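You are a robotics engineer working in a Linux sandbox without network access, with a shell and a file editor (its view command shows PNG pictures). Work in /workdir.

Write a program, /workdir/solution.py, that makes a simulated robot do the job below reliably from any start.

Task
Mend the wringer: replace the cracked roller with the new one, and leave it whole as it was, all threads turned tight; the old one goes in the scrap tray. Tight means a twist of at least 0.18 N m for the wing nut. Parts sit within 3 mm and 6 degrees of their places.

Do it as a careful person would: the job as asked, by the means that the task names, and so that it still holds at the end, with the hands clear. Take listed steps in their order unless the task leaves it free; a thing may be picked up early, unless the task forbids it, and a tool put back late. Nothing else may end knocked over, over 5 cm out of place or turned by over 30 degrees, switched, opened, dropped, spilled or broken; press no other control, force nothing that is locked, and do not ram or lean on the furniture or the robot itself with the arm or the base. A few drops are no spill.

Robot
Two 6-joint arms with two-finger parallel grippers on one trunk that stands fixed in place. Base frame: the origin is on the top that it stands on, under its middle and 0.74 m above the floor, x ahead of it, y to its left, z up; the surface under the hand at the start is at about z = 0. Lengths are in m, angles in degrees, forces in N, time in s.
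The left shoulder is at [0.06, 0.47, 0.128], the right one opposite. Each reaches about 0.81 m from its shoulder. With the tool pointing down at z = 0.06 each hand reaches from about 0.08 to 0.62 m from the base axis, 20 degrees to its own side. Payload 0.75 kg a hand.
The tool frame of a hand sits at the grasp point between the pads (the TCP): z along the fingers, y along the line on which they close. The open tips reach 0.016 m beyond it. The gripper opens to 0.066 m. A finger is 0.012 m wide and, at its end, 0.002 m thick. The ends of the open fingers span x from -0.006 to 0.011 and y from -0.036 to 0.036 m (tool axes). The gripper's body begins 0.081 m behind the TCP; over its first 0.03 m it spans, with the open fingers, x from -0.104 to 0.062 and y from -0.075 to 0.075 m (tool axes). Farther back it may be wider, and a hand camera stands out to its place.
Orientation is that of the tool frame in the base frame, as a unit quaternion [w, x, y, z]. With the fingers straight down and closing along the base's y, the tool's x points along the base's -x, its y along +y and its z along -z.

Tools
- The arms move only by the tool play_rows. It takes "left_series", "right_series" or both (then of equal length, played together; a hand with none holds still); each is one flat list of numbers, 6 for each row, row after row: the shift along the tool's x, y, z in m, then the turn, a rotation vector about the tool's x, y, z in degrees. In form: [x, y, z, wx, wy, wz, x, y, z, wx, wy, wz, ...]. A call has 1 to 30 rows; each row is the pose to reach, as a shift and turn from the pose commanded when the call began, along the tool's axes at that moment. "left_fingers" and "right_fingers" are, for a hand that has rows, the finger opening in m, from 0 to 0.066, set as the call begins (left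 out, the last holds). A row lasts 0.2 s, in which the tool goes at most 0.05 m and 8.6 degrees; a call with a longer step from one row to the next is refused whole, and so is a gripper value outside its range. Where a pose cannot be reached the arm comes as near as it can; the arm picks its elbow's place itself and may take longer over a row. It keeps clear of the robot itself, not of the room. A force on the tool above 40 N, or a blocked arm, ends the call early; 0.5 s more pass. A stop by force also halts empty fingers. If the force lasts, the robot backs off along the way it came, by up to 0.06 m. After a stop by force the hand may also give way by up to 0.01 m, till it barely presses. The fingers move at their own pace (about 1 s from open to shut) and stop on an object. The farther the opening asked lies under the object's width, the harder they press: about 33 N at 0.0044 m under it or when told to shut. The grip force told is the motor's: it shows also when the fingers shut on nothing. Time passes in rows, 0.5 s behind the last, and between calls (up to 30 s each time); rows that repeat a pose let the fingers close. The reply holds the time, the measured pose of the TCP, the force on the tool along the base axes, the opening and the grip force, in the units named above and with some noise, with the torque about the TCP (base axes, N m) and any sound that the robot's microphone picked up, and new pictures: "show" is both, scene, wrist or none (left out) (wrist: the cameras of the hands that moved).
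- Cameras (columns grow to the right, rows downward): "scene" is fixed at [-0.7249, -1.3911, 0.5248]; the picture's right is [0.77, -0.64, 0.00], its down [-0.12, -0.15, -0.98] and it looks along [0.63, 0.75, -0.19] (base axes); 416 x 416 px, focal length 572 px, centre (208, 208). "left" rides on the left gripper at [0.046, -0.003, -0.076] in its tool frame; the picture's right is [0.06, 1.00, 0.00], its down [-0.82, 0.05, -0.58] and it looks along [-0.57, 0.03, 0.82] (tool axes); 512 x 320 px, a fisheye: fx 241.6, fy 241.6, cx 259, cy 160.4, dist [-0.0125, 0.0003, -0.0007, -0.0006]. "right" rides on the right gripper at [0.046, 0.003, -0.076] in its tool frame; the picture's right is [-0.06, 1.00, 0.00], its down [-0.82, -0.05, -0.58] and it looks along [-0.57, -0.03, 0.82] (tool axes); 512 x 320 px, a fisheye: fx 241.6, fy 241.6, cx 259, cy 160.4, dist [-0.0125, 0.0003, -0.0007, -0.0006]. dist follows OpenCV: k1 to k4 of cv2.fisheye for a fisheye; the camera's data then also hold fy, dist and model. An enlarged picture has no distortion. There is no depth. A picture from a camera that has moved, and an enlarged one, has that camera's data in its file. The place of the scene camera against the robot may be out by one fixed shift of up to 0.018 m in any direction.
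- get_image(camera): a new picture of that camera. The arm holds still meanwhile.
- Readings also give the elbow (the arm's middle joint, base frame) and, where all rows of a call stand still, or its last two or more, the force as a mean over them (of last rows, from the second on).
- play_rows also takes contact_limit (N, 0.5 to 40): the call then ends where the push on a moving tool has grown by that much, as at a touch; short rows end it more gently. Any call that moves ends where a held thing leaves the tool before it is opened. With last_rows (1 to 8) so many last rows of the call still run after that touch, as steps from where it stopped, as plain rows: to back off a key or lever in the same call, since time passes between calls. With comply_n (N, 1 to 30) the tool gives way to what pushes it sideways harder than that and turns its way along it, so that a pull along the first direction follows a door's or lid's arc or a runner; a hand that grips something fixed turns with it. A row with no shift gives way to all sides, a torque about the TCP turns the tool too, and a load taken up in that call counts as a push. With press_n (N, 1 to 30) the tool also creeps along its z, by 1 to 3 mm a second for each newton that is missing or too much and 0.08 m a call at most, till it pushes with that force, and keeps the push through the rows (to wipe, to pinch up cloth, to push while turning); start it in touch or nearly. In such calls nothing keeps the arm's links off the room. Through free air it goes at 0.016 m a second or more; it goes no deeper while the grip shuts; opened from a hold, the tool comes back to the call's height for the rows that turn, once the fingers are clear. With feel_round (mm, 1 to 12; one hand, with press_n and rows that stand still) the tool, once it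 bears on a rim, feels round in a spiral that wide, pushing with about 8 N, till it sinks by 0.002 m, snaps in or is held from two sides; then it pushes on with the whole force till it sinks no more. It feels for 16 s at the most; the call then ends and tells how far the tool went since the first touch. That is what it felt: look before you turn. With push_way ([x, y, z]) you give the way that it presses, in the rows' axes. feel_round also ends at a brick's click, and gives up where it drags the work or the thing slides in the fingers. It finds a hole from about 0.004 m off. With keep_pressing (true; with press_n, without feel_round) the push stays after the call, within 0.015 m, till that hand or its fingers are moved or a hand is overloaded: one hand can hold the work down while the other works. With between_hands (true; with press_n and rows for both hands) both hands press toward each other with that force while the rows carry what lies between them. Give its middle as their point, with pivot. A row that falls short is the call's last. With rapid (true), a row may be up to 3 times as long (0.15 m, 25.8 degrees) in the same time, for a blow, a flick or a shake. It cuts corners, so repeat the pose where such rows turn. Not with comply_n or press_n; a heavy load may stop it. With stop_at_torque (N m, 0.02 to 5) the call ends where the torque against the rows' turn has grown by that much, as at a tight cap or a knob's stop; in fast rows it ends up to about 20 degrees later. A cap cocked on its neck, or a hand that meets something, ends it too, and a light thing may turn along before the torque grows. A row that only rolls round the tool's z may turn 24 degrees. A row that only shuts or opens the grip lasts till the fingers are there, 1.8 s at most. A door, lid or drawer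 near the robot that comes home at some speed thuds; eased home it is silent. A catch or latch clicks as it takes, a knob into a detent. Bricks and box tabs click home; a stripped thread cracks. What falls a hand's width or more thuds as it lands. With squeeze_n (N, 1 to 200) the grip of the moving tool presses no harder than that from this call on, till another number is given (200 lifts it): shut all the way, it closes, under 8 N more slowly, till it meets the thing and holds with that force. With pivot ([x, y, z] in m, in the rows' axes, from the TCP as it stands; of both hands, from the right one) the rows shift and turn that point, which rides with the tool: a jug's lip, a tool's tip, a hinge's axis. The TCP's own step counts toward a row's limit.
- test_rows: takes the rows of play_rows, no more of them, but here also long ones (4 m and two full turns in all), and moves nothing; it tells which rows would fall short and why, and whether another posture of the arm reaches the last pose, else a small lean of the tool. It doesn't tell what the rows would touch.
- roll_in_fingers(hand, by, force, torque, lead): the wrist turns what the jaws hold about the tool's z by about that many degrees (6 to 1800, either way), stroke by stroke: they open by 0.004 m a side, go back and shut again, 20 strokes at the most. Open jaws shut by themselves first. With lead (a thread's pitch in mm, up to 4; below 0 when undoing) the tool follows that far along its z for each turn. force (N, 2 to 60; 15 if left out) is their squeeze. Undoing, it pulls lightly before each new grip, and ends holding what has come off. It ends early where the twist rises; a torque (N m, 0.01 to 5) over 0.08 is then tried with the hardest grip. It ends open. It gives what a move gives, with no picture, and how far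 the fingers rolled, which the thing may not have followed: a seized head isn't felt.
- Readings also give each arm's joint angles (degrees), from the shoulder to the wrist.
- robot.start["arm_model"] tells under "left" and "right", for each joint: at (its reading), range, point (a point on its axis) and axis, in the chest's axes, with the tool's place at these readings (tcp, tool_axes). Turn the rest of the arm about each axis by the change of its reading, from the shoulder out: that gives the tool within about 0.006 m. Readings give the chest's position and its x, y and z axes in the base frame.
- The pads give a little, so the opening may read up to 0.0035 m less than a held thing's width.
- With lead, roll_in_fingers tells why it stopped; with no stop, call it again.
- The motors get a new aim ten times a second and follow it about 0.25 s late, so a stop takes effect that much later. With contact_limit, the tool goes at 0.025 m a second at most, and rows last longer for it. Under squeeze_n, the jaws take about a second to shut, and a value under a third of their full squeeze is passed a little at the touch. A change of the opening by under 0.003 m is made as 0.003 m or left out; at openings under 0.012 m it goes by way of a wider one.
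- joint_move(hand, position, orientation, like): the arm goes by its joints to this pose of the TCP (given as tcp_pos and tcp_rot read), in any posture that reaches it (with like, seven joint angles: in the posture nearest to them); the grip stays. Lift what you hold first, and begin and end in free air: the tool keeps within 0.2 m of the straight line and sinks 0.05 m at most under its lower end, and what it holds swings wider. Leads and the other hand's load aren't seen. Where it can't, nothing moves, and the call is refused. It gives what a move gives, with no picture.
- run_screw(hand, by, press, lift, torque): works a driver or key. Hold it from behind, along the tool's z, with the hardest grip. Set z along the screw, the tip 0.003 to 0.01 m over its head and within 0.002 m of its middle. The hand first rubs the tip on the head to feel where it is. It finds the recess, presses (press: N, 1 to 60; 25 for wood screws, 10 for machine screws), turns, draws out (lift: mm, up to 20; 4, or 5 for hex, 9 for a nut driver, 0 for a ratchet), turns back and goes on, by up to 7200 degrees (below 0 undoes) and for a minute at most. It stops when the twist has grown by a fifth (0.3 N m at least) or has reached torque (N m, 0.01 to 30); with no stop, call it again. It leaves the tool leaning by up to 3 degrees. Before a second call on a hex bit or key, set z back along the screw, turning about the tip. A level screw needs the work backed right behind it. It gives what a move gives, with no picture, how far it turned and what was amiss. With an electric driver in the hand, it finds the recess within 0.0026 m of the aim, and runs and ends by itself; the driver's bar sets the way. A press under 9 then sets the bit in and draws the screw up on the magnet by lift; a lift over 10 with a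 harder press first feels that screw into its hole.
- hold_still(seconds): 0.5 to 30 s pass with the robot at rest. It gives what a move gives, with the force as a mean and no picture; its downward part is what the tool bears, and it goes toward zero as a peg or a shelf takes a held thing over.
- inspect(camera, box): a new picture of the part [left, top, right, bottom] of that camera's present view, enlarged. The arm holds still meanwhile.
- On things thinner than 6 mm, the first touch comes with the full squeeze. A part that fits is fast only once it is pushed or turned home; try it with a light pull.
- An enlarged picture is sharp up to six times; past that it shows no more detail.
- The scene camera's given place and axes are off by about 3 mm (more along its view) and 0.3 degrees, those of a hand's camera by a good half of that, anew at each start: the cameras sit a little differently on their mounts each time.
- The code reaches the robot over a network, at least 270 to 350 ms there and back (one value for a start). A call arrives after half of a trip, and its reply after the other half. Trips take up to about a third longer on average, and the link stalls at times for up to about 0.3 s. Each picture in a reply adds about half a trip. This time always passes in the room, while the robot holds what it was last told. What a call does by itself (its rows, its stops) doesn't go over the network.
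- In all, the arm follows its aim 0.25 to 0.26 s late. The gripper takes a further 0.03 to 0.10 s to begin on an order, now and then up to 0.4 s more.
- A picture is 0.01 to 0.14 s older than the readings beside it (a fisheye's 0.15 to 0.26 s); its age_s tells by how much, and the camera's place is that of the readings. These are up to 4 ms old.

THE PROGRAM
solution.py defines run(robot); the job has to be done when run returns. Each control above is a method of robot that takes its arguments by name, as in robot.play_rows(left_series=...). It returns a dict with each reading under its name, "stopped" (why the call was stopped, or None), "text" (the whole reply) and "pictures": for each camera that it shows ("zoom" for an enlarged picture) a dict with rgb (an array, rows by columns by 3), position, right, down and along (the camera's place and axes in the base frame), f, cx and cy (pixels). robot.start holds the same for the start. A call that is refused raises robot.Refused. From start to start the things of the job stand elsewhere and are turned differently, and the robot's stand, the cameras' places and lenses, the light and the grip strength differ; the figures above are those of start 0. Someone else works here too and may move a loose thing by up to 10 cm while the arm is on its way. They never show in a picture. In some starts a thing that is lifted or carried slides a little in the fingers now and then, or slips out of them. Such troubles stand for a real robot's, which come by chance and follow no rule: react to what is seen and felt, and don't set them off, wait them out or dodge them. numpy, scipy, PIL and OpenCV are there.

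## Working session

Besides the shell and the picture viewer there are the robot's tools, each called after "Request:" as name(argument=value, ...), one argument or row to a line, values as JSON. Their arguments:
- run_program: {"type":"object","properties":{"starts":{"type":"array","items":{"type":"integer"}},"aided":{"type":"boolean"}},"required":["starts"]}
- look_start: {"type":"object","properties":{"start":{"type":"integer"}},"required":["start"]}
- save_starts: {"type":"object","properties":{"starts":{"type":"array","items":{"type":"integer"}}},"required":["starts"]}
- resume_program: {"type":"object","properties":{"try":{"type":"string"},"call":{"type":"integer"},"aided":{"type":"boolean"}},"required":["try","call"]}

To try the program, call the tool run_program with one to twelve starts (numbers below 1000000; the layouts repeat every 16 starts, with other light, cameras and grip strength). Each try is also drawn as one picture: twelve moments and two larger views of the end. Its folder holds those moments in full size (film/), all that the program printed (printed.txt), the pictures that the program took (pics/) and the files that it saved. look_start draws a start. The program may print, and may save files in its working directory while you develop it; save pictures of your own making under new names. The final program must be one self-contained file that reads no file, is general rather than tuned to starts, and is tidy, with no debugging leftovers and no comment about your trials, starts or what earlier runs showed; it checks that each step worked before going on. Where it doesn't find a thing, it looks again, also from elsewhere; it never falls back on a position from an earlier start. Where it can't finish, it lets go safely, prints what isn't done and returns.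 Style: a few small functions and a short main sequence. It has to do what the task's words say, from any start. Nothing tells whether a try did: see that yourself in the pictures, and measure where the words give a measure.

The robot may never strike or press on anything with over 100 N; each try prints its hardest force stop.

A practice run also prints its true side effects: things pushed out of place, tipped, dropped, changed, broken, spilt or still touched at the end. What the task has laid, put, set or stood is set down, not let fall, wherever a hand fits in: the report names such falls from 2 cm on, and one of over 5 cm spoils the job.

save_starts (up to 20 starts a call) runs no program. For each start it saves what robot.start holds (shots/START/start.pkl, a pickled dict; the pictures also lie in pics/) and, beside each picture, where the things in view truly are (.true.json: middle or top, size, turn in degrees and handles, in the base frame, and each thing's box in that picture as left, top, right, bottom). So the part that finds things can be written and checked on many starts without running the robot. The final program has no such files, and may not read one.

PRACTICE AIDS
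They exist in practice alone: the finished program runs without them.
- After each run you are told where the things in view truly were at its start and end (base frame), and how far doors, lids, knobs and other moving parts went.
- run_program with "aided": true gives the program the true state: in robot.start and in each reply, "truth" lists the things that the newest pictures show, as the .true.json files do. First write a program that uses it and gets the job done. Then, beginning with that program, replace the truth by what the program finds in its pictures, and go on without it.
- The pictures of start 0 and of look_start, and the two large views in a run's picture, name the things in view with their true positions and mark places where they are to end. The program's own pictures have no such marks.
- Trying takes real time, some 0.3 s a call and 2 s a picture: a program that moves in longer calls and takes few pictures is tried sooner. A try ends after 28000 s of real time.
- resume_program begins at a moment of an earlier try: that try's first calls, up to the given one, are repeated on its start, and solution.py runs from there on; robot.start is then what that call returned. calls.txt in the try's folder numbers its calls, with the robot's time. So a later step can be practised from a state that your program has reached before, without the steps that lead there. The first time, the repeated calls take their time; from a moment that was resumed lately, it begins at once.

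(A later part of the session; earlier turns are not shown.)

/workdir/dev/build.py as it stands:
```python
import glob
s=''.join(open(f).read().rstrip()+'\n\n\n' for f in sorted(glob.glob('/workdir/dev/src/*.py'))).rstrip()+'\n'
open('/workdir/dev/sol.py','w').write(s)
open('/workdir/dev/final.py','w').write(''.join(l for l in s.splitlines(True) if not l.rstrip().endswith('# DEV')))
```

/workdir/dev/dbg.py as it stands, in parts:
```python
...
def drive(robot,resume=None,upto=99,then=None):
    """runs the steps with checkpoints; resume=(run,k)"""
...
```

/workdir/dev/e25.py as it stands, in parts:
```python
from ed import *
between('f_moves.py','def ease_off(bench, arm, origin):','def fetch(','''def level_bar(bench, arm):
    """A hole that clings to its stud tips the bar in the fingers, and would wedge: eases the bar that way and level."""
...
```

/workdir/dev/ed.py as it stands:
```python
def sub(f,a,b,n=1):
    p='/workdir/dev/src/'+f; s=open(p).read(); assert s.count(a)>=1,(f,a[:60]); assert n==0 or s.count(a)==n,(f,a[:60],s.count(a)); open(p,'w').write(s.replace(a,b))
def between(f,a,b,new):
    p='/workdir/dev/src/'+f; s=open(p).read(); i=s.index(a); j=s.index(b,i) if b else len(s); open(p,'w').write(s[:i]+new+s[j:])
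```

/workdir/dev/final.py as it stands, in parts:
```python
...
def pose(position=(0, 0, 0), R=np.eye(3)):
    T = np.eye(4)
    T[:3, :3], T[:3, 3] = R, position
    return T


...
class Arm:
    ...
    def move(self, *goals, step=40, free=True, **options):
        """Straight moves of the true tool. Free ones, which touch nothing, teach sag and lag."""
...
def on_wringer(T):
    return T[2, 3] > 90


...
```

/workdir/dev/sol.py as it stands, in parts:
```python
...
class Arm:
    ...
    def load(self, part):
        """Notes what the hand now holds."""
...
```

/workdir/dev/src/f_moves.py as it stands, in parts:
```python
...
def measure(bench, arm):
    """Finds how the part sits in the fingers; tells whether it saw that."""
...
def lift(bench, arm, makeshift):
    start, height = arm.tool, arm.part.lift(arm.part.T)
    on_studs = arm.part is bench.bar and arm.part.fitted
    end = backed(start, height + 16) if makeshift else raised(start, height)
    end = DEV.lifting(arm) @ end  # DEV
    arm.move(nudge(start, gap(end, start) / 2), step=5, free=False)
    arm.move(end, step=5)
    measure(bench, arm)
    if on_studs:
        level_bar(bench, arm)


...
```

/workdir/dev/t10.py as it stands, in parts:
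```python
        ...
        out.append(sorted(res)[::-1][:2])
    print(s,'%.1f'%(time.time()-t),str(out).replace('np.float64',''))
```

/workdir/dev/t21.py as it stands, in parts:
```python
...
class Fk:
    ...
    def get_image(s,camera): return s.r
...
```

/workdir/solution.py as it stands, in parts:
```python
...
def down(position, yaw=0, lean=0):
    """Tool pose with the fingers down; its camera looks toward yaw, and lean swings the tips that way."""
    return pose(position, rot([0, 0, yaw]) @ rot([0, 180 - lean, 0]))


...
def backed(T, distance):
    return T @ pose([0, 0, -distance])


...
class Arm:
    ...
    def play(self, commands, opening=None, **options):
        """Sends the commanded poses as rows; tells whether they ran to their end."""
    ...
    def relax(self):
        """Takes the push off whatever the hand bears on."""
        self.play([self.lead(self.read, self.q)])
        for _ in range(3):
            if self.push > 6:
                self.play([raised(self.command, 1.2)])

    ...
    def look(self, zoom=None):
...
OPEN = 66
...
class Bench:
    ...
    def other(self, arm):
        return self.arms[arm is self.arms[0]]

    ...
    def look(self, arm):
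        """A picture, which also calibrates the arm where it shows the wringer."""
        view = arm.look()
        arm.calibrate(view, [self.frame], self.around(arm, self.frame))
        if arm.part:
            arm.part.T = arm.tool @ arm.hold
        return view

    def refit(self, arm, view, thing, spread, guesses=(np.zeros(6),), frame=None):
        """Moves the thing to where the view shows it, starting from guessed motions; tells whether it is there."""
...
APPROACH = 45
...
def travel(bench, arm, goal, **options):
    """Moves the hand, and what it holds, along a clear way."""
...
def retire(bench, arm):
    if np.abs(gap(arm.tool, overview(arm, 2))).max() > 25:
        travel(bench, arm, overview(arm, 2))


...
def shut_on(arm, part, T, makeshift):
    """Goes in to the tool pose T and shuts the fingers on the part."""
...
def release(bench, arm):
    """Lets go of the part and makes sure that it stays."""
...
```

```bash
cd /workdir/dev; cat > t59.py <<'EOF'
from dbg import *
import sys
L=load(sys.argv[1])
k=[i for i,e in enumerate(L) if 'left the tool' in (e['r'].get('stopped') or '')][0]
for e in L[k-int(sys.argv[2]):k+2]:
    r=e['r']; t=[t for t in r.get('truth',[]) if t['name']=='pressure bar']
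    print(e['n'],e['name'][:4],len(e['kw'].get('right_series',[]))//6,np.array(r.get('right_tcp_pos',0))*1000,r.get('right_contact_force'),r.get('right_wrist_torque'),r.get('right_grip_width'),[(list(np.array(x['centre'])*1000),x['yaw'],x['tilt']) for x in t],(r.get('stopped') or '')[:20])
EOF
python3 t59.py 042_start322 11 | sed 's/np.float64//g'; grep -n "CYCLE -7" -A16 ../runs/042_start322/detail.txt | grep -v " cal " | cut -c1-140; echo; python3 t59.py 042_start331 12| sed 's/np.float64//g'; grep -n "CYCLE 7" -A20 ../runs/042_start331/detail.txt | grep -v " cal " | cut -c1-140
```

```text
319 play 11 [ 312.4 -108.   177.9] [1.5, 2.1, 0.7] [-0.07, 0.07, 0.01] 0.0613 [([(309.0), (-110.0), (165.0)], -90.0, 0)] 
320 play 7 [ 312.4 -108.9  179.3] [0.6, 1.9, 0.4] [-0.04, 0.04, -0.02] 0.0613 [([(309.0), (-110.0), (165.0)], -90.0, 0)] 
321 play 5 [ 312.7 -108.1  176.1] [0.8, 1.6, 1.0] [0.03, -0.09, -0.02] 0.0613 [([(309.0), (-110.0), (165.0)], -90.0, 0)] 
322 play 1 [ 312.3 -108.6  176. ] [1.9, 2.7, 4.0] [-0.16, 0.11, 0.02] 0.0334 [([(309.0), (-110.0), (165.0)], -90.0, 0)] 
323 play 8 [ 312.4 -109.   190.4] [3.2, 6.4, -4.0] [-0.12, 0.05, -0.08] 0.0334 [([(309.0), (-110.0), (179.0)], -90.0, 4)] 
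324 play 9 [ 309.5 -107.4  204. ] [5.4, 12.3, -7.6] [0.23, 0.02, -0.1] 0.0334 [([(306.0), (-108.0), (192.0)], -91.0, 8)] 
325 get_ 0 0 None None None [([(306.0), (-108.0), (192.0)], -91.0, 8)] 
326 play 13 [ 312.9 -109.1  204.6] [5.8, 11.3, -17.7] [-0.01, -0.12, -0.3] 0.0336 [([(310.0), (-108.0), (193.0)], -90.0, 8)] 
327 get_ 0 0 None None None [([(310.0), (-108.0), (193.0)], -90.0, 8)] 
328 play 13 [ 312.8 -110.5  205.1] [7.7, 12.7, -13.5] [-0.14, -0.05, -0.14] 0.0334 [([(310.0), (-108.0), (193.0)], -90.0, 8)] 
329 get_ 0 0 None None None [([(310.0), (-108.0), (193.0)], -90.0, 8)] 
330 play 30 [ 311.2 -118.   260.3] [2.0, 2.3, 1.7] [-0.05, 0.05, -0.01] 0.0 [([(316.0), (-110.0), (179.0)], -88.0, 9)] stopped in row 4 (ri
331 hold 0 [ 311.2 -118.1  260.2] [2.2, 2.2, 1.0] [-0.07, 0.03, -0.01] 0.0 [([(316.0), (-110.0), (179.0)], -88.0, 9)] 
222:CYCLE -7 0
223-  plan pressure bar right False 10 26 tilt 0 [ 0.  2. 12.] [-17.  17.]
224-   travel left 14  [[-17.0, 217.0, 263.0], [-44.0, 491.0, 300.0]]
226-   shut pressure bar [-0.15  0.39  0.26  0.17 -0.18 -0.12] 33.4 [1.9 2.7 4. ]
228-   fit pressure bar [-0.34 -1.35 -1.58 -8.36 -0.2  -1.33] 0.97 281
229-   tip [-8.3] [ -4.18  -0.4  190.85] [ 5.4 12.3 -7.6]
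231-   fit pressure bar [ 0.02 -1.46 -0.44 -5.71 -0.09  0.28] 0.97 279
232-   tip [-8.4] [ -0.59  -1.95 191.81] [  5.8  11.3 -17.7]
234-   fit pressure bar [ 0.19 -1.64 -0.32 -5.39 -0.13  0.19] 0.96 280
235-   tip [-8.4] [ -0.1   -3.47 192.65] [  7.7  12.7 -13.5]
236-   travel right 35  [[0.0, 1.0, 270.0], [62.0, -460.0, 225.0]]
237-   STOP stopped in row 4 (right hand): the held thing left the tool; the commanded pose is now the measured one
238-the pressure bar has slipped out of the fingers

349 play 0 [ 310.  -115.5  221.9] [1.3, 1.1, -0.4] [-0.01, 0.07, 0.0] 0.0612 [([(311.0), (-109.0), (165.0)], -90.0, 0)] 
350 play 4 [ 308.1 -108.9  224.5] [-3.2, -3.9, -2.3] [0.09, 0.02, -0.01] 0.0612 [([(311.0), (-109.0), (165.0)], -90.0, 0)] 
351 get_ 0 0 None None None [([(311.0), (-109.0), (165.0)], -90.0, 0)] 
352 play 11 [ 310.2 -107.3  181.5] [-0.2, -0.2, -0.3] [0.0, 0.1, -0.02] 0.0612 [([(311.0), (-109.0), (165.0)], -90.0, 0)] 
353 play 7 [ 310.5 -109.   180.9] [2.3, 1.4, 0.8] [-0.04, 0.01, 0.05] 0.0612 [([(311.0), (-109.0), (165.0)], -90.0, 0)] 
354 play 5 [ 309.5 -108.7  177.2] [-0.1, -0.4, 0.1] [0.01, 0.04, -0.03] 0.0612 [([(311.0), (-109.0), (165.0)], -90.0, 0)] 
355 play 1 [ 309.6 -108.7  177.3] [-0.4, 0.6, -0.5] [0.02, 0.0, -0.04] 0.0334 [([(311.0), (-109.0), (165.0)], -90.0, 0)] 
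356 play 8 [ 309.8 -108.3  195.5] [-3.2, -5.7, -4.1] [-0.05, 0.01, 0.11] 0.0334 [([(311.0), (-109.0), (183.0)], -90.0, 1)] 
357 play 8 [ 310.9 -106.8  215.9] [-2.5, -5.9, -2.4] [-0.13, 0.14, 0.29] 0.0334 [([(312.0), (-108.0), (204.0)], -90.0, 6)] 
358 get_ 0 0 None None None [([(312.0), (-108.0), (204.0)], -90.0, 6)] 
359 play 13 [ 308.4 -105.9  217.6] [1.1, 2.1, -0.9] [-0.03, 0.0, -0.03] 0.0334 [([(309.0), (-105.0), (205.0)], -90.0, 1)] 
360 get_ 0 0 None None None [([(309.0), (-105.0), (205.0)], -90.0, 1)] 
361 play 25 [ 309.7 -103.6  259.9] [-0.2, -0.7, -0.6] [0.02, -0.07, 0.0] 0.0 [([(384.0), (-120.0), (17.0)], -91.0, 90)] stopped in row 5 (ri
362 hold 0 [ 309.7 -103.6  260. ] [-0.6, 0.3, -1.2] [0.03, -0.04, -0.02] 0.0 [([(384.0), (-120.0), (17.0)], -91.0, 90)] 
256:CYCLE 7 0
257-  plan pressure bar right False 10 26 tilt 0 [ 0.  2. 12.] [-17.  17.]
258-   travel left 14  [[-15.0, 218.0, 264.0], [-53.0, 495.0, 301.0]]
259-   travel right 14  [[1.0, -4.0, 220.0], [0.0, 3.0, 222.0]]
261-   shut pressure bar [-0.49  0.33 -0.17 -0.02  0.07  0.05] 33.4 [-0.4  0.6 -0.5]
263-   fit pressure bar [ 0.07  0.4  -0.27 -5.29  0.09  0.61] 0.99 285
264-   tip [-6.4] [  1.8    3.09 203.11] [-2.5 -5.9 -2.4]
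266-   fit pressure bar [ 0.12 -0.18 -1.01 -0.41 -0.    0.06] 0.77 288
267-   tip [0.0] [ -0.65   5.01 203.29] [ 1.1  2.1 -0.9]
268-   tip [0.0] [ -0.65   5.01 203.29] [ 1.1  2.1 -0.9]
269-   travel right 35  [[-1.0, 6.0, 255.0], [-120.0, 1.0, 210.0]]
270-   STOP stopped in row 5 (right hand): the held thing left the tool; the commanded pose is now the measured one
271-the pressure bar has slipped out of the fingers
272-   travel right 14  [[1.0, 9.0, 259.0], [1.0, 8.0, 300.0]]
274-   travel right 14  [[2.0, 7.0, 297.0], [1.0, 8.0, 300.0]]
276-   fit thing [ 0.82 -1.17  0.11 -0.    0.    0.02] 0.81 95
```

```bash
cd /workdir/dev; python3 - <<'EOF'
from ed import *
sub('f_moves.py','''    arm.move(end, step=5)
    measure(bench, arm)
    if on_studs:''','''    arm.move(end, step=5, free=not on_studs)
    measure(bench, arm)
    if on_studs:''')
EOF
python3 build.py; awk 'length>120' final.py; grep -n "DEV" final.py
cat > stub_centre.py <<'EOF'
import sys; sys.path.insert(0,'/workdir/dev')
from dbg import *
def run(robot):
    n=[0]; s=1 if int(abs(robot.start['left_tcp_pos'][1])*1e4)%2 else -1
    DEV.lifting=lambda arm: pose((0,-5,0)) if 'bar' in arm.part.name and on_wringer(arm.part.T) else np.eye(4)
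    def centred(r):
        t=[np.array(t['centre'])*1000 for t in DEV.robot.get_image(camera='left').get('truth',[])+DEV.robot.get_image(camera='right').get('truth',[]) if t['name']=='new roller']
        print('centred believed %.1f'%r.T[1,3],'true',t[:1])
        if not n[0]: r.T=pose((0,2.5*s-r.T[1,3],0))@r.T
        n[0]+=1
    DEV.centred=centred
    drive(robot,upto=8)
EOF
cp stub_centre.py ../solution.py
```

```text
(no output)
```

Request:
run_program(
  starts=[322,3019,3018,335,342,348],
  aided=true,
)

```text
start 322: the program ran to its end; ended at 1040 s after 497 calls; force stops 0; side effects: none; picture: runs/043_start322/film.png
truly, at the start (base frame, m): new roller middle [0.285, 0.117, 0.028], turned -135.0 degrees; pressure bar middle [0.31, -0.11, 0.165], turned -90.0 degrees; sprung bearing middle [0.31, 0.021, 0.13], turned -90.0 degrees; sprung bearing middle [0.31, -0.242, 0.13], turned -90.0 degrees; wing nut middle [0.31, 0.05, 0.184], turned -90.0 degrees; wing nut middle [0.31, -0.27, 0.184], turned -90.0 degrees; cracked roller middle [0.31, -0.11, 0.102], turned -90.0 degrees; scrap top [0.36, -0.44, 0.004], turned -90.0 degrees; wringer handwheel middle [0.31, -0.14, 0.057], turned to 0.0 degrees (shut 0.0, open 360.0); wringer leaflet middle [0.535, -0.097, 0.133], turned -84.0 degrees; scrap tray middle [0.36, -0.44, 0.015], turned -90.0 degrees; roller cradle middle [0.317, 0.201, 0.021], turned 6.0 degrees
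truly, at the end (base frame, m): new roller middle [0.311, -0.112, 0.102], turned -90.0 degrees; pressure bar middle [0.372, -0.569, 0.008], turned 0.0 degrees; sprung bearing middle [0.109, 0.227, 0.026], turned 91.0 degrees; sprung bearing middle [0.132, -0.248, 0.026], turned -90.0 degrees; wing nut middle [0.132, 0.149, 0.011], turned -90.0 degrees; wing nut middle [0.193, -0.268, 0.011], turned -90.0 degrees; cracked roller middle [0.363, -0.439, 0.027], turned -180.0 degrees; scrap top [0.361, -0.44, 0.004], turned -90.0 degrees; scrap tray middle [0.361, -0.44, 0.015], turned -90.0 degrees; roller cradle middle [0.317, 0.201, 0.021], turned 6.0 degrees; wringer handwheel middle [0.31, -0.14, 0.057], turned to 0.0 degrees (shut 0.0, open 360.0); wringer leaflet middle [0.535, -0.097, 0.133], turned -84.0 degrees
truly, parts that move: wringer handwheel turns from 0 (shut) to 360 (open) degrees: 0 at the start, 0 to 0 on the way, 0 at the end
reached step 8 calls 497 real 891 s cpu 86
the fingers did not get the left bearing @ 309 | centred believed -0.4 true [array([ 309., -110.,  102.])] | centred believed 0.5 true [array([ 311., -112.,  102.])]

start 3019: the program ran to its end; ended at 1371 s after 653 calls; force stops 0; side effects: none; picture: runs/043_start3019/film.png
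truly, at the start (base frame, m): new roller middle [0.226, 0.201, 0.031], turned -33.0 degrees; pressure bar middle [0.31, -0.11, 0.165], turned -90.0 degrees; sprung bearing middle [0.31, 0.021, 0.13], turned -90.0 degrees; sprung bearing middle [0.31, -0.242, 0.13], turned -90.0 degrees; wing nut middle [0.31, 0.05, 0.184], turned -90.0 degrees; wing nut middle [0.31, -0.27, 0.184], turned -90.0 degrees; cracked roller middle [0.31, -0.11, 0.102], turned -90.0 degrees; scrap top [0.36, -0.44, 0.004], turned -90.0 degrees; wringer handwheel middle [0.31, -0.14, 0.057], turned to 0.0 degrees (shut 0.0, open 360.0); wringer leaflet middle [0.492, -0.12, 0.133], turned -91.0 degrees; roller cradle middle [0.28, 0.219, 0.021], turned 11.0 degrees
truly, at the end (base frame, m): new roller middle [0.311, -0.112, 0.102], turned 90.0 degrees; pressure bar middle [0.192, -0.11, 0.008], turned -90.0 degrees; sprung bearing middle [0.233, 0.31, 0.026], turned -90.0 degrees; sprung bearing middle [0.111, -0.15, 0.026], turned -90.0 degrees; wing nut middle [0.093, 0.17, 0.011], turned -89.0 degrees; wing nut middle [0.112, -0.231, 0.011], turned 90.0 degrees; cracked roller middle [0.365, -0.439, 0.027], turned -180.0 degrees; scrap top [0.361, -0.44, 0.004], turned -90.0 degrees; scrap tray middle [0.361, -0.44, 0.015], turned -90.0 degrees; roller cradle middle [0.28, 0.221, 0.021], turned 10.0 degrees; wringer handwheel middle [0.31, -0.14, 0.057], turned to 0.0 degrees (shut 0.0, open 360.0); wringer leaflet middle [0.492, -0.12, 0.133], turned -91.0 degrees
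truly, parts that move: wringer handwheel turns from 0 (shut) to 360 (open) degrees: 0 at the start, 0 to 0 on the way, 0 at the end
reached step 8 calls 653 real 1135 s cpu 136
the cracked roller has slipped out of the fingers @ 382 | the new roller cannot be made out in the hand @ 489 | the new roller cannot be made out in the hand @ 495 | the new roller cannot be made out in the hand @ 501 | the new roller is not where it was @ 539 | the new roller cannot be made out in the hand @ 598 | centred believed 1.0 true [array([ 310., -110.,  102.])] | centred believed -0.3 true [array([ 311., -112.,  102.])]

start 3018: the program ran to its end; ended at 1014 s after 490 calls; force stops 0; side effects: none; picture: runs/043_start3018/film.png
truly, at the start (base frame, m): new roller middle [0.289, 0.228, 0.029], turned 122.0 degrees; pressure bar middle [0.31, -0.06, 0.165], turned -90.0 degrees; sprung bearing middle [0.31, 0.071, 0.13], turned -90.0 degrees; sprung bearing middle [0.31, -0.192, 0.13], turned -90.0 degrees; wing nut middle [0.31, 0.1, 0.184], turned -90.0 degrees; wing nut middle [0.31, -0.22, 0.184], turned -90.0 degrees; cracked roller middle [0.31, -0.06, 0.102], turned -90.0 degrees; scrap top [0.36, -0.39, 0.004], turned -90.0 degrees; wringer handwheel middle [0.31, -0.09, 0.057], turned to 0.0 degrees (shut 0.0, open 360.0); roller cradle middle [0.321, 0.277, 0.021], turned -2.0 degrees; wringer leaflet middle [0.565, -0.039, 0.133], turned -98.0 degrees; scrap tray middle [0.36, -0.39, 0.015], turned -90.0 degrees
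truly, at the end (base frame, m): new roller middle [0.31, -0.058, 0.102], turned -90.0 degrees; pressure bar middle [0.194, -0.054, 0.008], turned -90.0 degrees; sprung bearing middle [0.212, 0.177, 0.026], turned -91.0 degrees; sprung bearing middle [0.112, -0.158, 0.026], turned -90.0 degrees; wing nut middle [0.133, 0.199, 0.011], turned -91.0 degrees; wing nut middle [0.11, -0.238, 0.011], turned 90.0 degrees; cracked roller middle [0.364, -0.387, 0.027], turned 180.0 degrees; scrap top [0.36, -0.39, 0.004], turned -90.0 degrees; scrap tray middle [0.36, -0.39, 0.015], turned -90.0 degrees; roller cradle middle [0.321, 0.277, 0.021], turned -2.0 degrees; wringer handwheel middle [0.31, -0.09, 0.057], turned to 0.0 degrees (shut 0.0, open 360.0)
truly, parts that move: wringer handwheel turns from 0 (shut) to 360 (open) degrees: 0 at the start, 0 to 0 on the way, 0 at the end
reached step 8 calls 490 real 840 s cpu 70
centred believed 0.1 true [array([310., -59., 102.])] | centred believed -0.6 true [array([310., -58., 102.])]

start 335: the program ran to its end; ended at 942 s after 455 calls; force stops 0; side effects: none; picture: runs/043_start335/film.png
truly, at the start (base frame, m): new roller middle [0.137, 0.283, 0.031], turned 33.0 degrees; pressure bar middle [0.26, 0.09, 0.165], turned -90.0 degrees; sprung bearing middle [0.26, 0.222, 0.13], turned -90.0 degrees; sprung bearing middle [0.26, -0.042, 0.13], turned -90.0 degrees; wing nut middle [0.26, 0.25, 0.184], turned -90.0 degrees; wing nut middle [0.26, -0.07, 0.184], turned -90.0 degrees; cracked roller middle [0.26, 0.09, 0.102], turned -90.0 degrees; scrap top [0.31, -0.24, 0.004], turned -90.0 degrees; roller cradle middle [0.199, 0.312, 0.021], turned 2.0 degrees; scrap tray middle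 [0.31, -0.24, 0.015], turned -90.0 degrees; wringer handwheel middle [0.26, 0.06, 0.057], turned to 0.0 degrees (shut 0.0, open 360.0); wringer leaflet middle [0.482, 0.083, 0.133], turned -91.0 degrees
truly, at the end (base frame, m): new roller middle [0.259, 0.092, 0.102], turned -90.0 degrees; pressure bar middle [0.399, 0.447, 0.008], turned 0.0 degrees; sprung bearing middle [0.4, 0.348, 0.026], turned -90.0 degrees; sprung bearing middle [0.141, -0.128, 0.026], turned -90.0 degrees; wing nut middle [0.142, 0.171, 0.011], turned -90.0 degrees; wing nut middle [0.083, -0.191, 0.011], turned 90.0 degrees; cracked roller middle [0.312, -0.236, 0.027], turned -180.0 degrees; scrap top [0.311, -0.239, 0.004], turned -90.0 degrees; roller cradle middle [0.198, 0.312, 0.021], turned 2.0 degrees; scrap tray middle [0.311, -0.239, 0.015], turned -90.0 degrees; wringer handwheel middle [0.26, 0.06, 0.057], turned to 0.0 degrees (shut 0.0, open 360.0); wringer leaflet middle [0.482, 0.083, 0.133], turned -91.0 degrees
truly, parts that move: wringer handwheel turns from 0 (shut) to 360 (open) degrees: 0 at the start, 0 to 0 on the way, 0 at the end
reached step 8 calls 455 real 807 s cpu 75
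centred believed -0.2 true [array([260.,  90., 102.])] | centred believed 1.2 true [array([259.,  92., 102.])]

start 342: the program ran to its end; ended at 920 s after 463 calls; force stops 0; side effects: none; picture: runs/043_start342/film.png
truly, at the start (base frame, m): new roller middle [0.228, 0.06, 0.023], turned 83.0 degrees; pressure bar middle [0.31, -0.06, 0.165], turned -90.0 degrees; sprung bearing middle [0.31, 0.071, 0.13], turned -90.0 degrees; sprung bearing middle [0.31, -0.192, 0.13], turned -90.0 degrees; wing nut middle [0.31, 0.1, 0.184], turned -90.0 degrees; wing nut middle [0.31, -0.22, 0.184], turned -90.0 degrees; cracked roller middle [0.31, -0.06, 0.102], turned -90.0 degrees; scrap top [0.36, -0.39, 0.004], turned -90.0 degrees; wringer handwheel middle [0.31, -0.09, 0.057], turned to 0.0 degrees (shut 0.0, open 360.0); roller cradle middle [0.35, 0.24, 0.021], turned 0.0 degrees; wringer leaflet middle [0.586, -0.103, 0.133], turned -95.0 degrees; scrap tray middle [0.36, -0.39, 0.015], turned -90.0 degrees
truly, at the end (base frame, m): new roller middle [0.311, -0.059, 0.102], turned 90.0 degrees; pressure bar middle [0.392, -0.517, 0.008], turned 0.0 degrees; sprung bearing middle [0.152, 0.139, 0.026], turned -91.0 degrees; sprung bearing middle [0.192, -0.18, 0.026], turned -90.0 degrees; wing nut middle [0.15, 0.221, 0.011], turned -89.0 degrees; wing nut middle [0.192, -0.258, 0.011], turned -90.0 degrees; cracked roller middle [0.362, -0.388, 0.027], turned -180.0 degrees; scrap top [0.361, -0.39, 0.004], turned -90.0 degrees; scrap tray middle [0.361, -0.39, 0.015], turned -90.0 degrees; roller cradle middle [0.35, 0.24, 0.021], turned 0.0 degrees; wringer handwheel middle [0.31, -0.09, 0.057], turned to 0.0 degrees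 (shut 0.0, open 360.0)
truly, parts that move: wringer handwheel turns from 0 (shut) to 360 (open) degrees: 0 at the start, 0 to 0 on the way, 0 at the end
reached step 8 calls 463 real 775 s cpu 68
centred believed -0.2 true [array([310., -61., 102.])] | centred believed -0.4 true [array([311., -59., 102.])]

start 348: the program ran to its end; ended at 988 s after 479 calls; force stops 0; side effects: none; picture: runs/043_start348/film.png
truly, at the start (base frame, m): new roller middle [0.204, 0.224, 0.031], turned -15.0 degrees; pressure bar middle [0.31, -0.06, 0.165], turned -90.0 degrees; sprung bearing middle [0.31, 0.071, 0.13], turned -90.0 degrees; sprung bearing middle [0.31, -0.192, 0.13], turned -90.0 degrees; wing nut middle [0.31, 0.1, 0.184], turned -90.0 degrees; wing nut middle [0.31, -0.22, 0.184], turned -90.0 degrees; cracked roller middle [0.31, -0.06, 0.102], turned -90.0 degrees; scrap top [0.36, -0.39, 0.004], turned -90.0 degrees; wringer handwheel middle [0.31, -0.09, 0.057], turned to 0.0 degrees (shut 0.0, open 360.0); wringer leaflet middle [0.512, -0.072, 0.133], turned -83.0 degrees; roller cradle middle [0.259, 0.221, 0.021], turned 10.0 degrees; scrap tray middle [0.36, -0.39, 0.015], turned -90.0 degrees
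truly, at the end (base frame, m): new roller middle [0.311, -0.06, 0.102], turned -90.0 degrees; pressure bar middle [0.192, -0.053, 0.008], turned -90.0 degrees; sprung bearing middle [0.31, 0.32, 0.026], turned -90.0 degrees; sprung bearing middle [0.113, -0.158, 0.026], turned -89.0 degrees; wing nut middle [0.232, 0.319, 0.011], turned 90.0 degrees; wing nut middle [0.112, -0.24, 0.011], turned 90.0 degrees; cracked roller middle [0.362, -0.387, 0.027], turned -180.0 degrees; scrap top [0.36, -0.39, 0.004], turned -90.0 degrees; scrap tray middle [0.36, -0.39, 0.015], turned -90.0 degrees; roller cradle middle [0.258, 0.221, 0.021], turned 10.0 degrees; wringer handwheel middle [0.31, -0.09, 0.057], turned to 0.0 degrees (shut 0.0, open 360.0); wringer leaflet middle [0.512, -0.072, 0.133], turned -83.0 degrees
truly, parts that move: wringer handwheel turns from 0 (shut) to 360 (open) degrees: 0 at the start, 0 to 0 on the way, 0 at the end
reached step 8 calls 479 real 842 s cpu 72
centred believed -0.5 true [array([311., -60., 102.])] | centred believed 2.0 true [array([310., -59., 102.])] | centred believed -0.3 true [array([311., -60., 102.])]
```

```bash
cd /workdir; cp dev/old/final37.py solution.py; for d in runs/043_*; do echo == $d; grep -h " tip \|   centre \|^centred\|STOP\|travel.* \(35\|24\) " $d/detail.txt | cut -c1-110; done
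```

```text
== runs/043_start3018
   tip [-8.7] [ -2.84  -0.02 199.94] [ 5.7 14.3 -2.4]
   tip [-0.6] [  0.47   1.31 203.54] [ 1.2  2.  -0.9]
   tip [-0.6] [  0.47   1.31 203.54] [ 1.2  2.  -0.9]
   travel right 35  [[1.0, -1.0, 255.0], [-120.0, -2.0, 195.0]]
   travel right 35  [[0.0, -2.0, 255.0], [49.0, -332.0, 255.0]]
   travel left 24  [[-7.0, 266.0, 270.0], [0.0, 24.0, 210.0]]
   centre [  0.8   -2.14 103.93] [ 1.4 -2.1 -7.8]
   centre [  0.81  -2.04 104.12] [ 1.3 -3.7 -7.6]
   centre [  0.81  -1.94 104.22] [ 3.3 -8.1 -4.9]
   centre [  0.78  -1.85 103.96] [  5.5 -11.1  -4.3]
   centre [  0.38  -0.64 104.14] [  5.3 -10.7  -5.3]
centred believed 0.1 true [array([310., -59., 102.])]
   centre [  0.52  -2.5  103.33] [ 0.6 -1.7  2.4]
   centre [  0.51  -2.5  103.32] [ 1.3 -4.2  3.5]
   centre [  0.41  -2.53 103.5 ] [ 3.9 -9.3  1.8]
   centre [  0.38  -2.44 103.54] [  4.4 -10.6   0.6]
   centre [  0.21  -2.15 103.59] [  5.  -10.7   2.1]
   centre [  0.21  -2.06 103.6 ] [  4.6 -12.1   2. ]
   centre [ -0.14  -0.95 103.48] [  4.8 -13.1   1.9]
   centre [ -0.3   -0.67 103.56] [  5.3 -14.8   1.9]
centred believed -0.6 true [array([310., -58., 102.])]
== runs/043_start3019
   tip [-0.5] [ -1.04  -3.24 202.75] [-0.9 -1.  -3.8]
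   tip [-0.5] [ -1.04  -3.24 202.75] [-0.9 -1.  -3.8]
   tip [-0.5] [ -1.04  -3.24 202.75] [-0.9 -1.  -3.8]
   travel right 35  [[-1.0, 0.0, 255.0], [-120.0, 3.0, 195.0]]
   STOP stopped in row 6 (right hand): the held thing left the tool; the commanded pose is now the measured on
   travel right 35  [[-1.0, -1.0, 255.0], [54.0, -330.0, 255.0]]
   centre [  0.73  -1.94 103.69] [ 2.4 -9.8 -2.5]
   centre [  0.55  -1.62 103.24] [  3.6 -12.9  -3. ]
   centre [  0.52  -1.03 102.93] [  4.  -12.7  -2.2]
   centre [ -0.45   0.7  102.54] [  3.9 -11.4  -3.4]
centred believed 1.0 true [array([ 310., -110.,  102.])]
   centre [ -0.54   2.51 101.83] [0.4 0.2 0.7]
   centre [ -0.57   2.51 101.91] [-2.6  5.2 -0.4]
   centre [ -0.58   2.49 101.89] [-2.9 10.3 -0.9]
   centre [ -0.37   2.06 101.96] [-5.  12.6  2.4]
   centre [ -0.01   1.26 102.14] [-4.3 12.8  2.2]
   centre [  0.29   0.87 102.13] [-4.5 12.9  1.4]
   centre [  0.39  -0.04 102.34] [-5.2 13.7  3. ]
centred believed -0.3 true [array([ 311., -112.,  102.])]
== runs/043_start322
   tip [-0.4] [  0.65  -4.08 205.85] [ 2.9  3.4 -0.9]
   tip [-0.4] [  0.65  -4.08 205.85] [ 2.9  3.4 -0.9]
   tip [-0.4] [  0.65  -4.08 205.85] [ 2.9  3.4 -0.9]
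   travel right 35  [[1.0, -1.0, 255.0], [57.0, -460.0, 240.0]]
   travel right 35  [[-1.0, 1.0, 255.0], [53.0, -330.0, 255.0]]
   centre [ -0.23   0.71 105.6 ] [-4.5 11.2 -7.5]
   centre [  0.38  -0.42 108.98] [-5.  12.4 -6.2]
centred believed -0.4 true [array([ 309., -110.,  102.])]
   centre [ -1.72   4.31 108.45] [-2.2  8.1  0.9]
   centre [ -1.6    4.57 108.55] [-3.7 11.  -0.5]
   centre [ -1.59   4.43 108.55] [-5.7 14.7  0.5]
   centre [ -0.89   2.61 108.46] [-6.4 13.9  0.1]
   centre [ -0.29   1.6  108.56] [-5.9 14.4 -0.1]
   centre [  0.21   0.49 108.76] [-5.4 14.5 -0.4]
centred believed 0.5 true [array([ 311., -112.,  102.])]
== runs/043_start335
   tip [5.3] [  0.82  -2.28 201.09] [-1.5  6.3 -2.2]
   tip [0.1] [ -0.83  -4.18 199.29] [ 0.6 -2.3 -1.6]
   tip [0.1] [ -0.83  -4.18 199.29] [ 0.6 -2.3 -1.6]
   travel left 35  [[-0.0, -6.0, 255.0], [-120.0, 150.0, 255.0], [141.0, 360.0, 255.0]]
   travel left 35  [[-122.0, 196.0, 255.0], [-0.0, -1.0, 255.0]]
   centre [  0.78  -0.51 102.9 ] [-1.9  2.1 -6. ]
centred believed -0.2 true [array([260.,  90., 102.])]
   centre [ -0.5   -2.3  102.23] [ 0.8 -1.1  0. ]
   centre [ -0.5   -2.2  102.23] [ 2.1 -5.9  0.2]
   centre [ -0.5   -2.2  102.23] [ 2.8 -9.1  2.8]
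   centre [ -0.78  -1.91 102.21] [  4.4 -10.2   1.7]
   centre [ -0.78  -0.61 102.2 ] [  3.7 -11.    1.8]
centred believed 1.2 true [array([259.,  92., 102.])]
== runs/043_start342
   tip [-0.5] [ -0.54  -5.65 203.15] [-2.7 -4.6 -4.3]
   tip [-0.5] [ -0.54  -5.65 203.15] [-2.7 -4.6 -4.3]
   tip [-0.5] [ -0.54  -5.65 203.15] [-2.7 -4.6 -4.3]
   travel right 35  [[-0.0, -8.0, 255.0], [82.0, -460.0, 240.0]]
   travel right 35  [[-0.0, 1.0, 255.0], [50.0, -331.0, 255.0]]
   travel right 35  [[-89.0, 96.0, 255.0], [-0.0, -22.0, 255.0]]
   centre [  0.47   1.26 102.85] [ 0.   1.2 -5.4]
   centre [  0.48   1.26 102.94] [ 4.3  4.5 -2.8]
   centre [  0.46   1.17 102.81] [ 4.6  8.5 -1.3]
   centre [  0.06   0.78 102.82] [ 5.   7.3 -1.6]
   centre [ -0.04   0.38 103.23] [ 4.5  8.2 -3.4]
centred believed -0.2 true [array([310., -61., 102.])]
   centre [  0.01  -2.5  102.88] [-1.6 -2.8  0.8]
   centre [ -0.09  -2.5  102.88] [-3.  -6.9  0.3]
   centre [  0.11  -2.23 102.78] [-5.  -7.9 -0.3]
   centre [  0.27  -1.03 102.54] [-4.2 -7.3  0.9]
   centre [  0.28  -0.83 102.51] [-3.5 -7.2 -0.6]
   centre [  0.33  -0.53 102.52] [-4.  -9.8 -1.4]
centred believed -0.4 true [array([311., -59., 102.])]
== runs/043_start348
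   tip [-9.2] [ -3.52  -0.18 202.4 ] [ 3.9  9.5 -0.1]
   tip [-0.7] [  0.08   2.32 203.04] [3.4 5.1 0.5]
   tip [-0.7] [  0.08   2.32 203.04] [3.4 5.1 0.5]
   travel right 35  [[0.0, -2.0, 240.0], [-120.0, -4.0, 240.0]]
   travel right 35  [[-0.0, 1.0, 255.0], [50.0, -332.0, 255.0]]
   travel left 24  [[-106.0, 288.0, 210.0], [-1.0, -1.0, 210.0]]
   centre [ -0.21  -1.39 101.65] [-2.   2.2 -5.4]
   centre [ -0.31  -1.29 101.34] [ 1.9 -7.  -3.1]
   centre [ -0.27  -1.29 101.26] [ 2.4 -8.6 -1.2]
   centre [ -0.36  -1.13 101.21] [  4.1 -10.9  -2.3]
   centre [ -0.61  -0.02 101.16] [  4.6 -11.1  -2.4]
centred believed -0.5 true [array([311., -60., 102.])]
   centre [ -0.12  -2.5  102.96] [ 1.6 -4.   2.9]
   centre [ -0.11  -2.47 102.89] [ 2.4 -7.1  3.6]
   centre [ -0.1   -2.43 102.81] [  3.7 -10.5   2. ]
   centre [ -0.3   -2.11 102.88] [  5.7 -11.7   1.5]
   centre [ -1.    -0.7  102.88] [  3.8 -11.6   1.7]
centred believed 2.0 true [array([310., -59., 102.])]
   centre [ -1.02   2.53 102.94] [-1.3  6.2  0. ]
   centre [ -0.85   2.22 102.94] [-4.3  9.  -0.7]
   centre [ -0.37   1.2  103.23] [-3.4  9.7 -0.7]
   centre [ -0.15   0.21 102.94] [-3.4 10.  -1.4]
centred believed -0.3 true [array([311., -60., 102.])]
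```

```bash
cd /workdir/dev; cat > stub_ends.py <<'EOF'
import sys; sys.path.insert(0,'/workdir/dev')
from dbg import *
import pickle
def centre(b,arm):
    roller,grip,out=arm.part,inv(arm.hold),[]
    for k,slide in enumerate((0,3.5,-2.5,-4.5,2.5)):
        if k:
            retire(b,b.other(arm)); travel(b,arm,backed(roller.T@grip,APPROACH),opening=OPEN); b.look(arm)
            shut_on(arm,roller,roller.T@grip,False)
        arm.relax(); goal=roller.T[1,3]+slide if k else 0
        for _ in range(8):
            if abs(roller.T[1,3]-goal)>.7: arm.play([pose((0,-np.clip(roller.T[1,3]-goal,-1.5,1.5),0))@arm.command])
        release(b,arm); row=dict(believed=roller.T,views=[]); shifts=[]
        for a in (arm,b.other(arm)):
            retire(b,b.other(a))
            travel(b,a,down((0,116*a.side,220)),opening=OPEN)
            v=b.look(a); z=a.look(zoom=[206,70,306,170])
            tr=[np.array(t['centre'])*1000 for t in DEV.robot.get_image(camera=a.name).get('truth',[]) if t['name']=='new roller']
            row['views'].append((a.name,v,z)); row['true']=tr[0]
            roller.T=pose((0,0,102),roller.T[:3,:3]); b.refit(a,v,roller,[.3,3,.3,.1,.1,.1]); shifts.append(roller.T[1,3])
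        roller.T=pose((0,np.mean(shifts),102),roller.T[:3,:3]); out.append(row); pickle.dump(out,open('ends.pkl','wb'))
        print('ends',arm.name,np.round(shifts,1),'rel %.1f'%row['believed'][1,3],'true',tr[0][1])
sol.centre=centre
def run(robot):
    drive(robot,upto=8)
EOF
cp stub_ends.py ../solution.py
```

```text
(no output)
```

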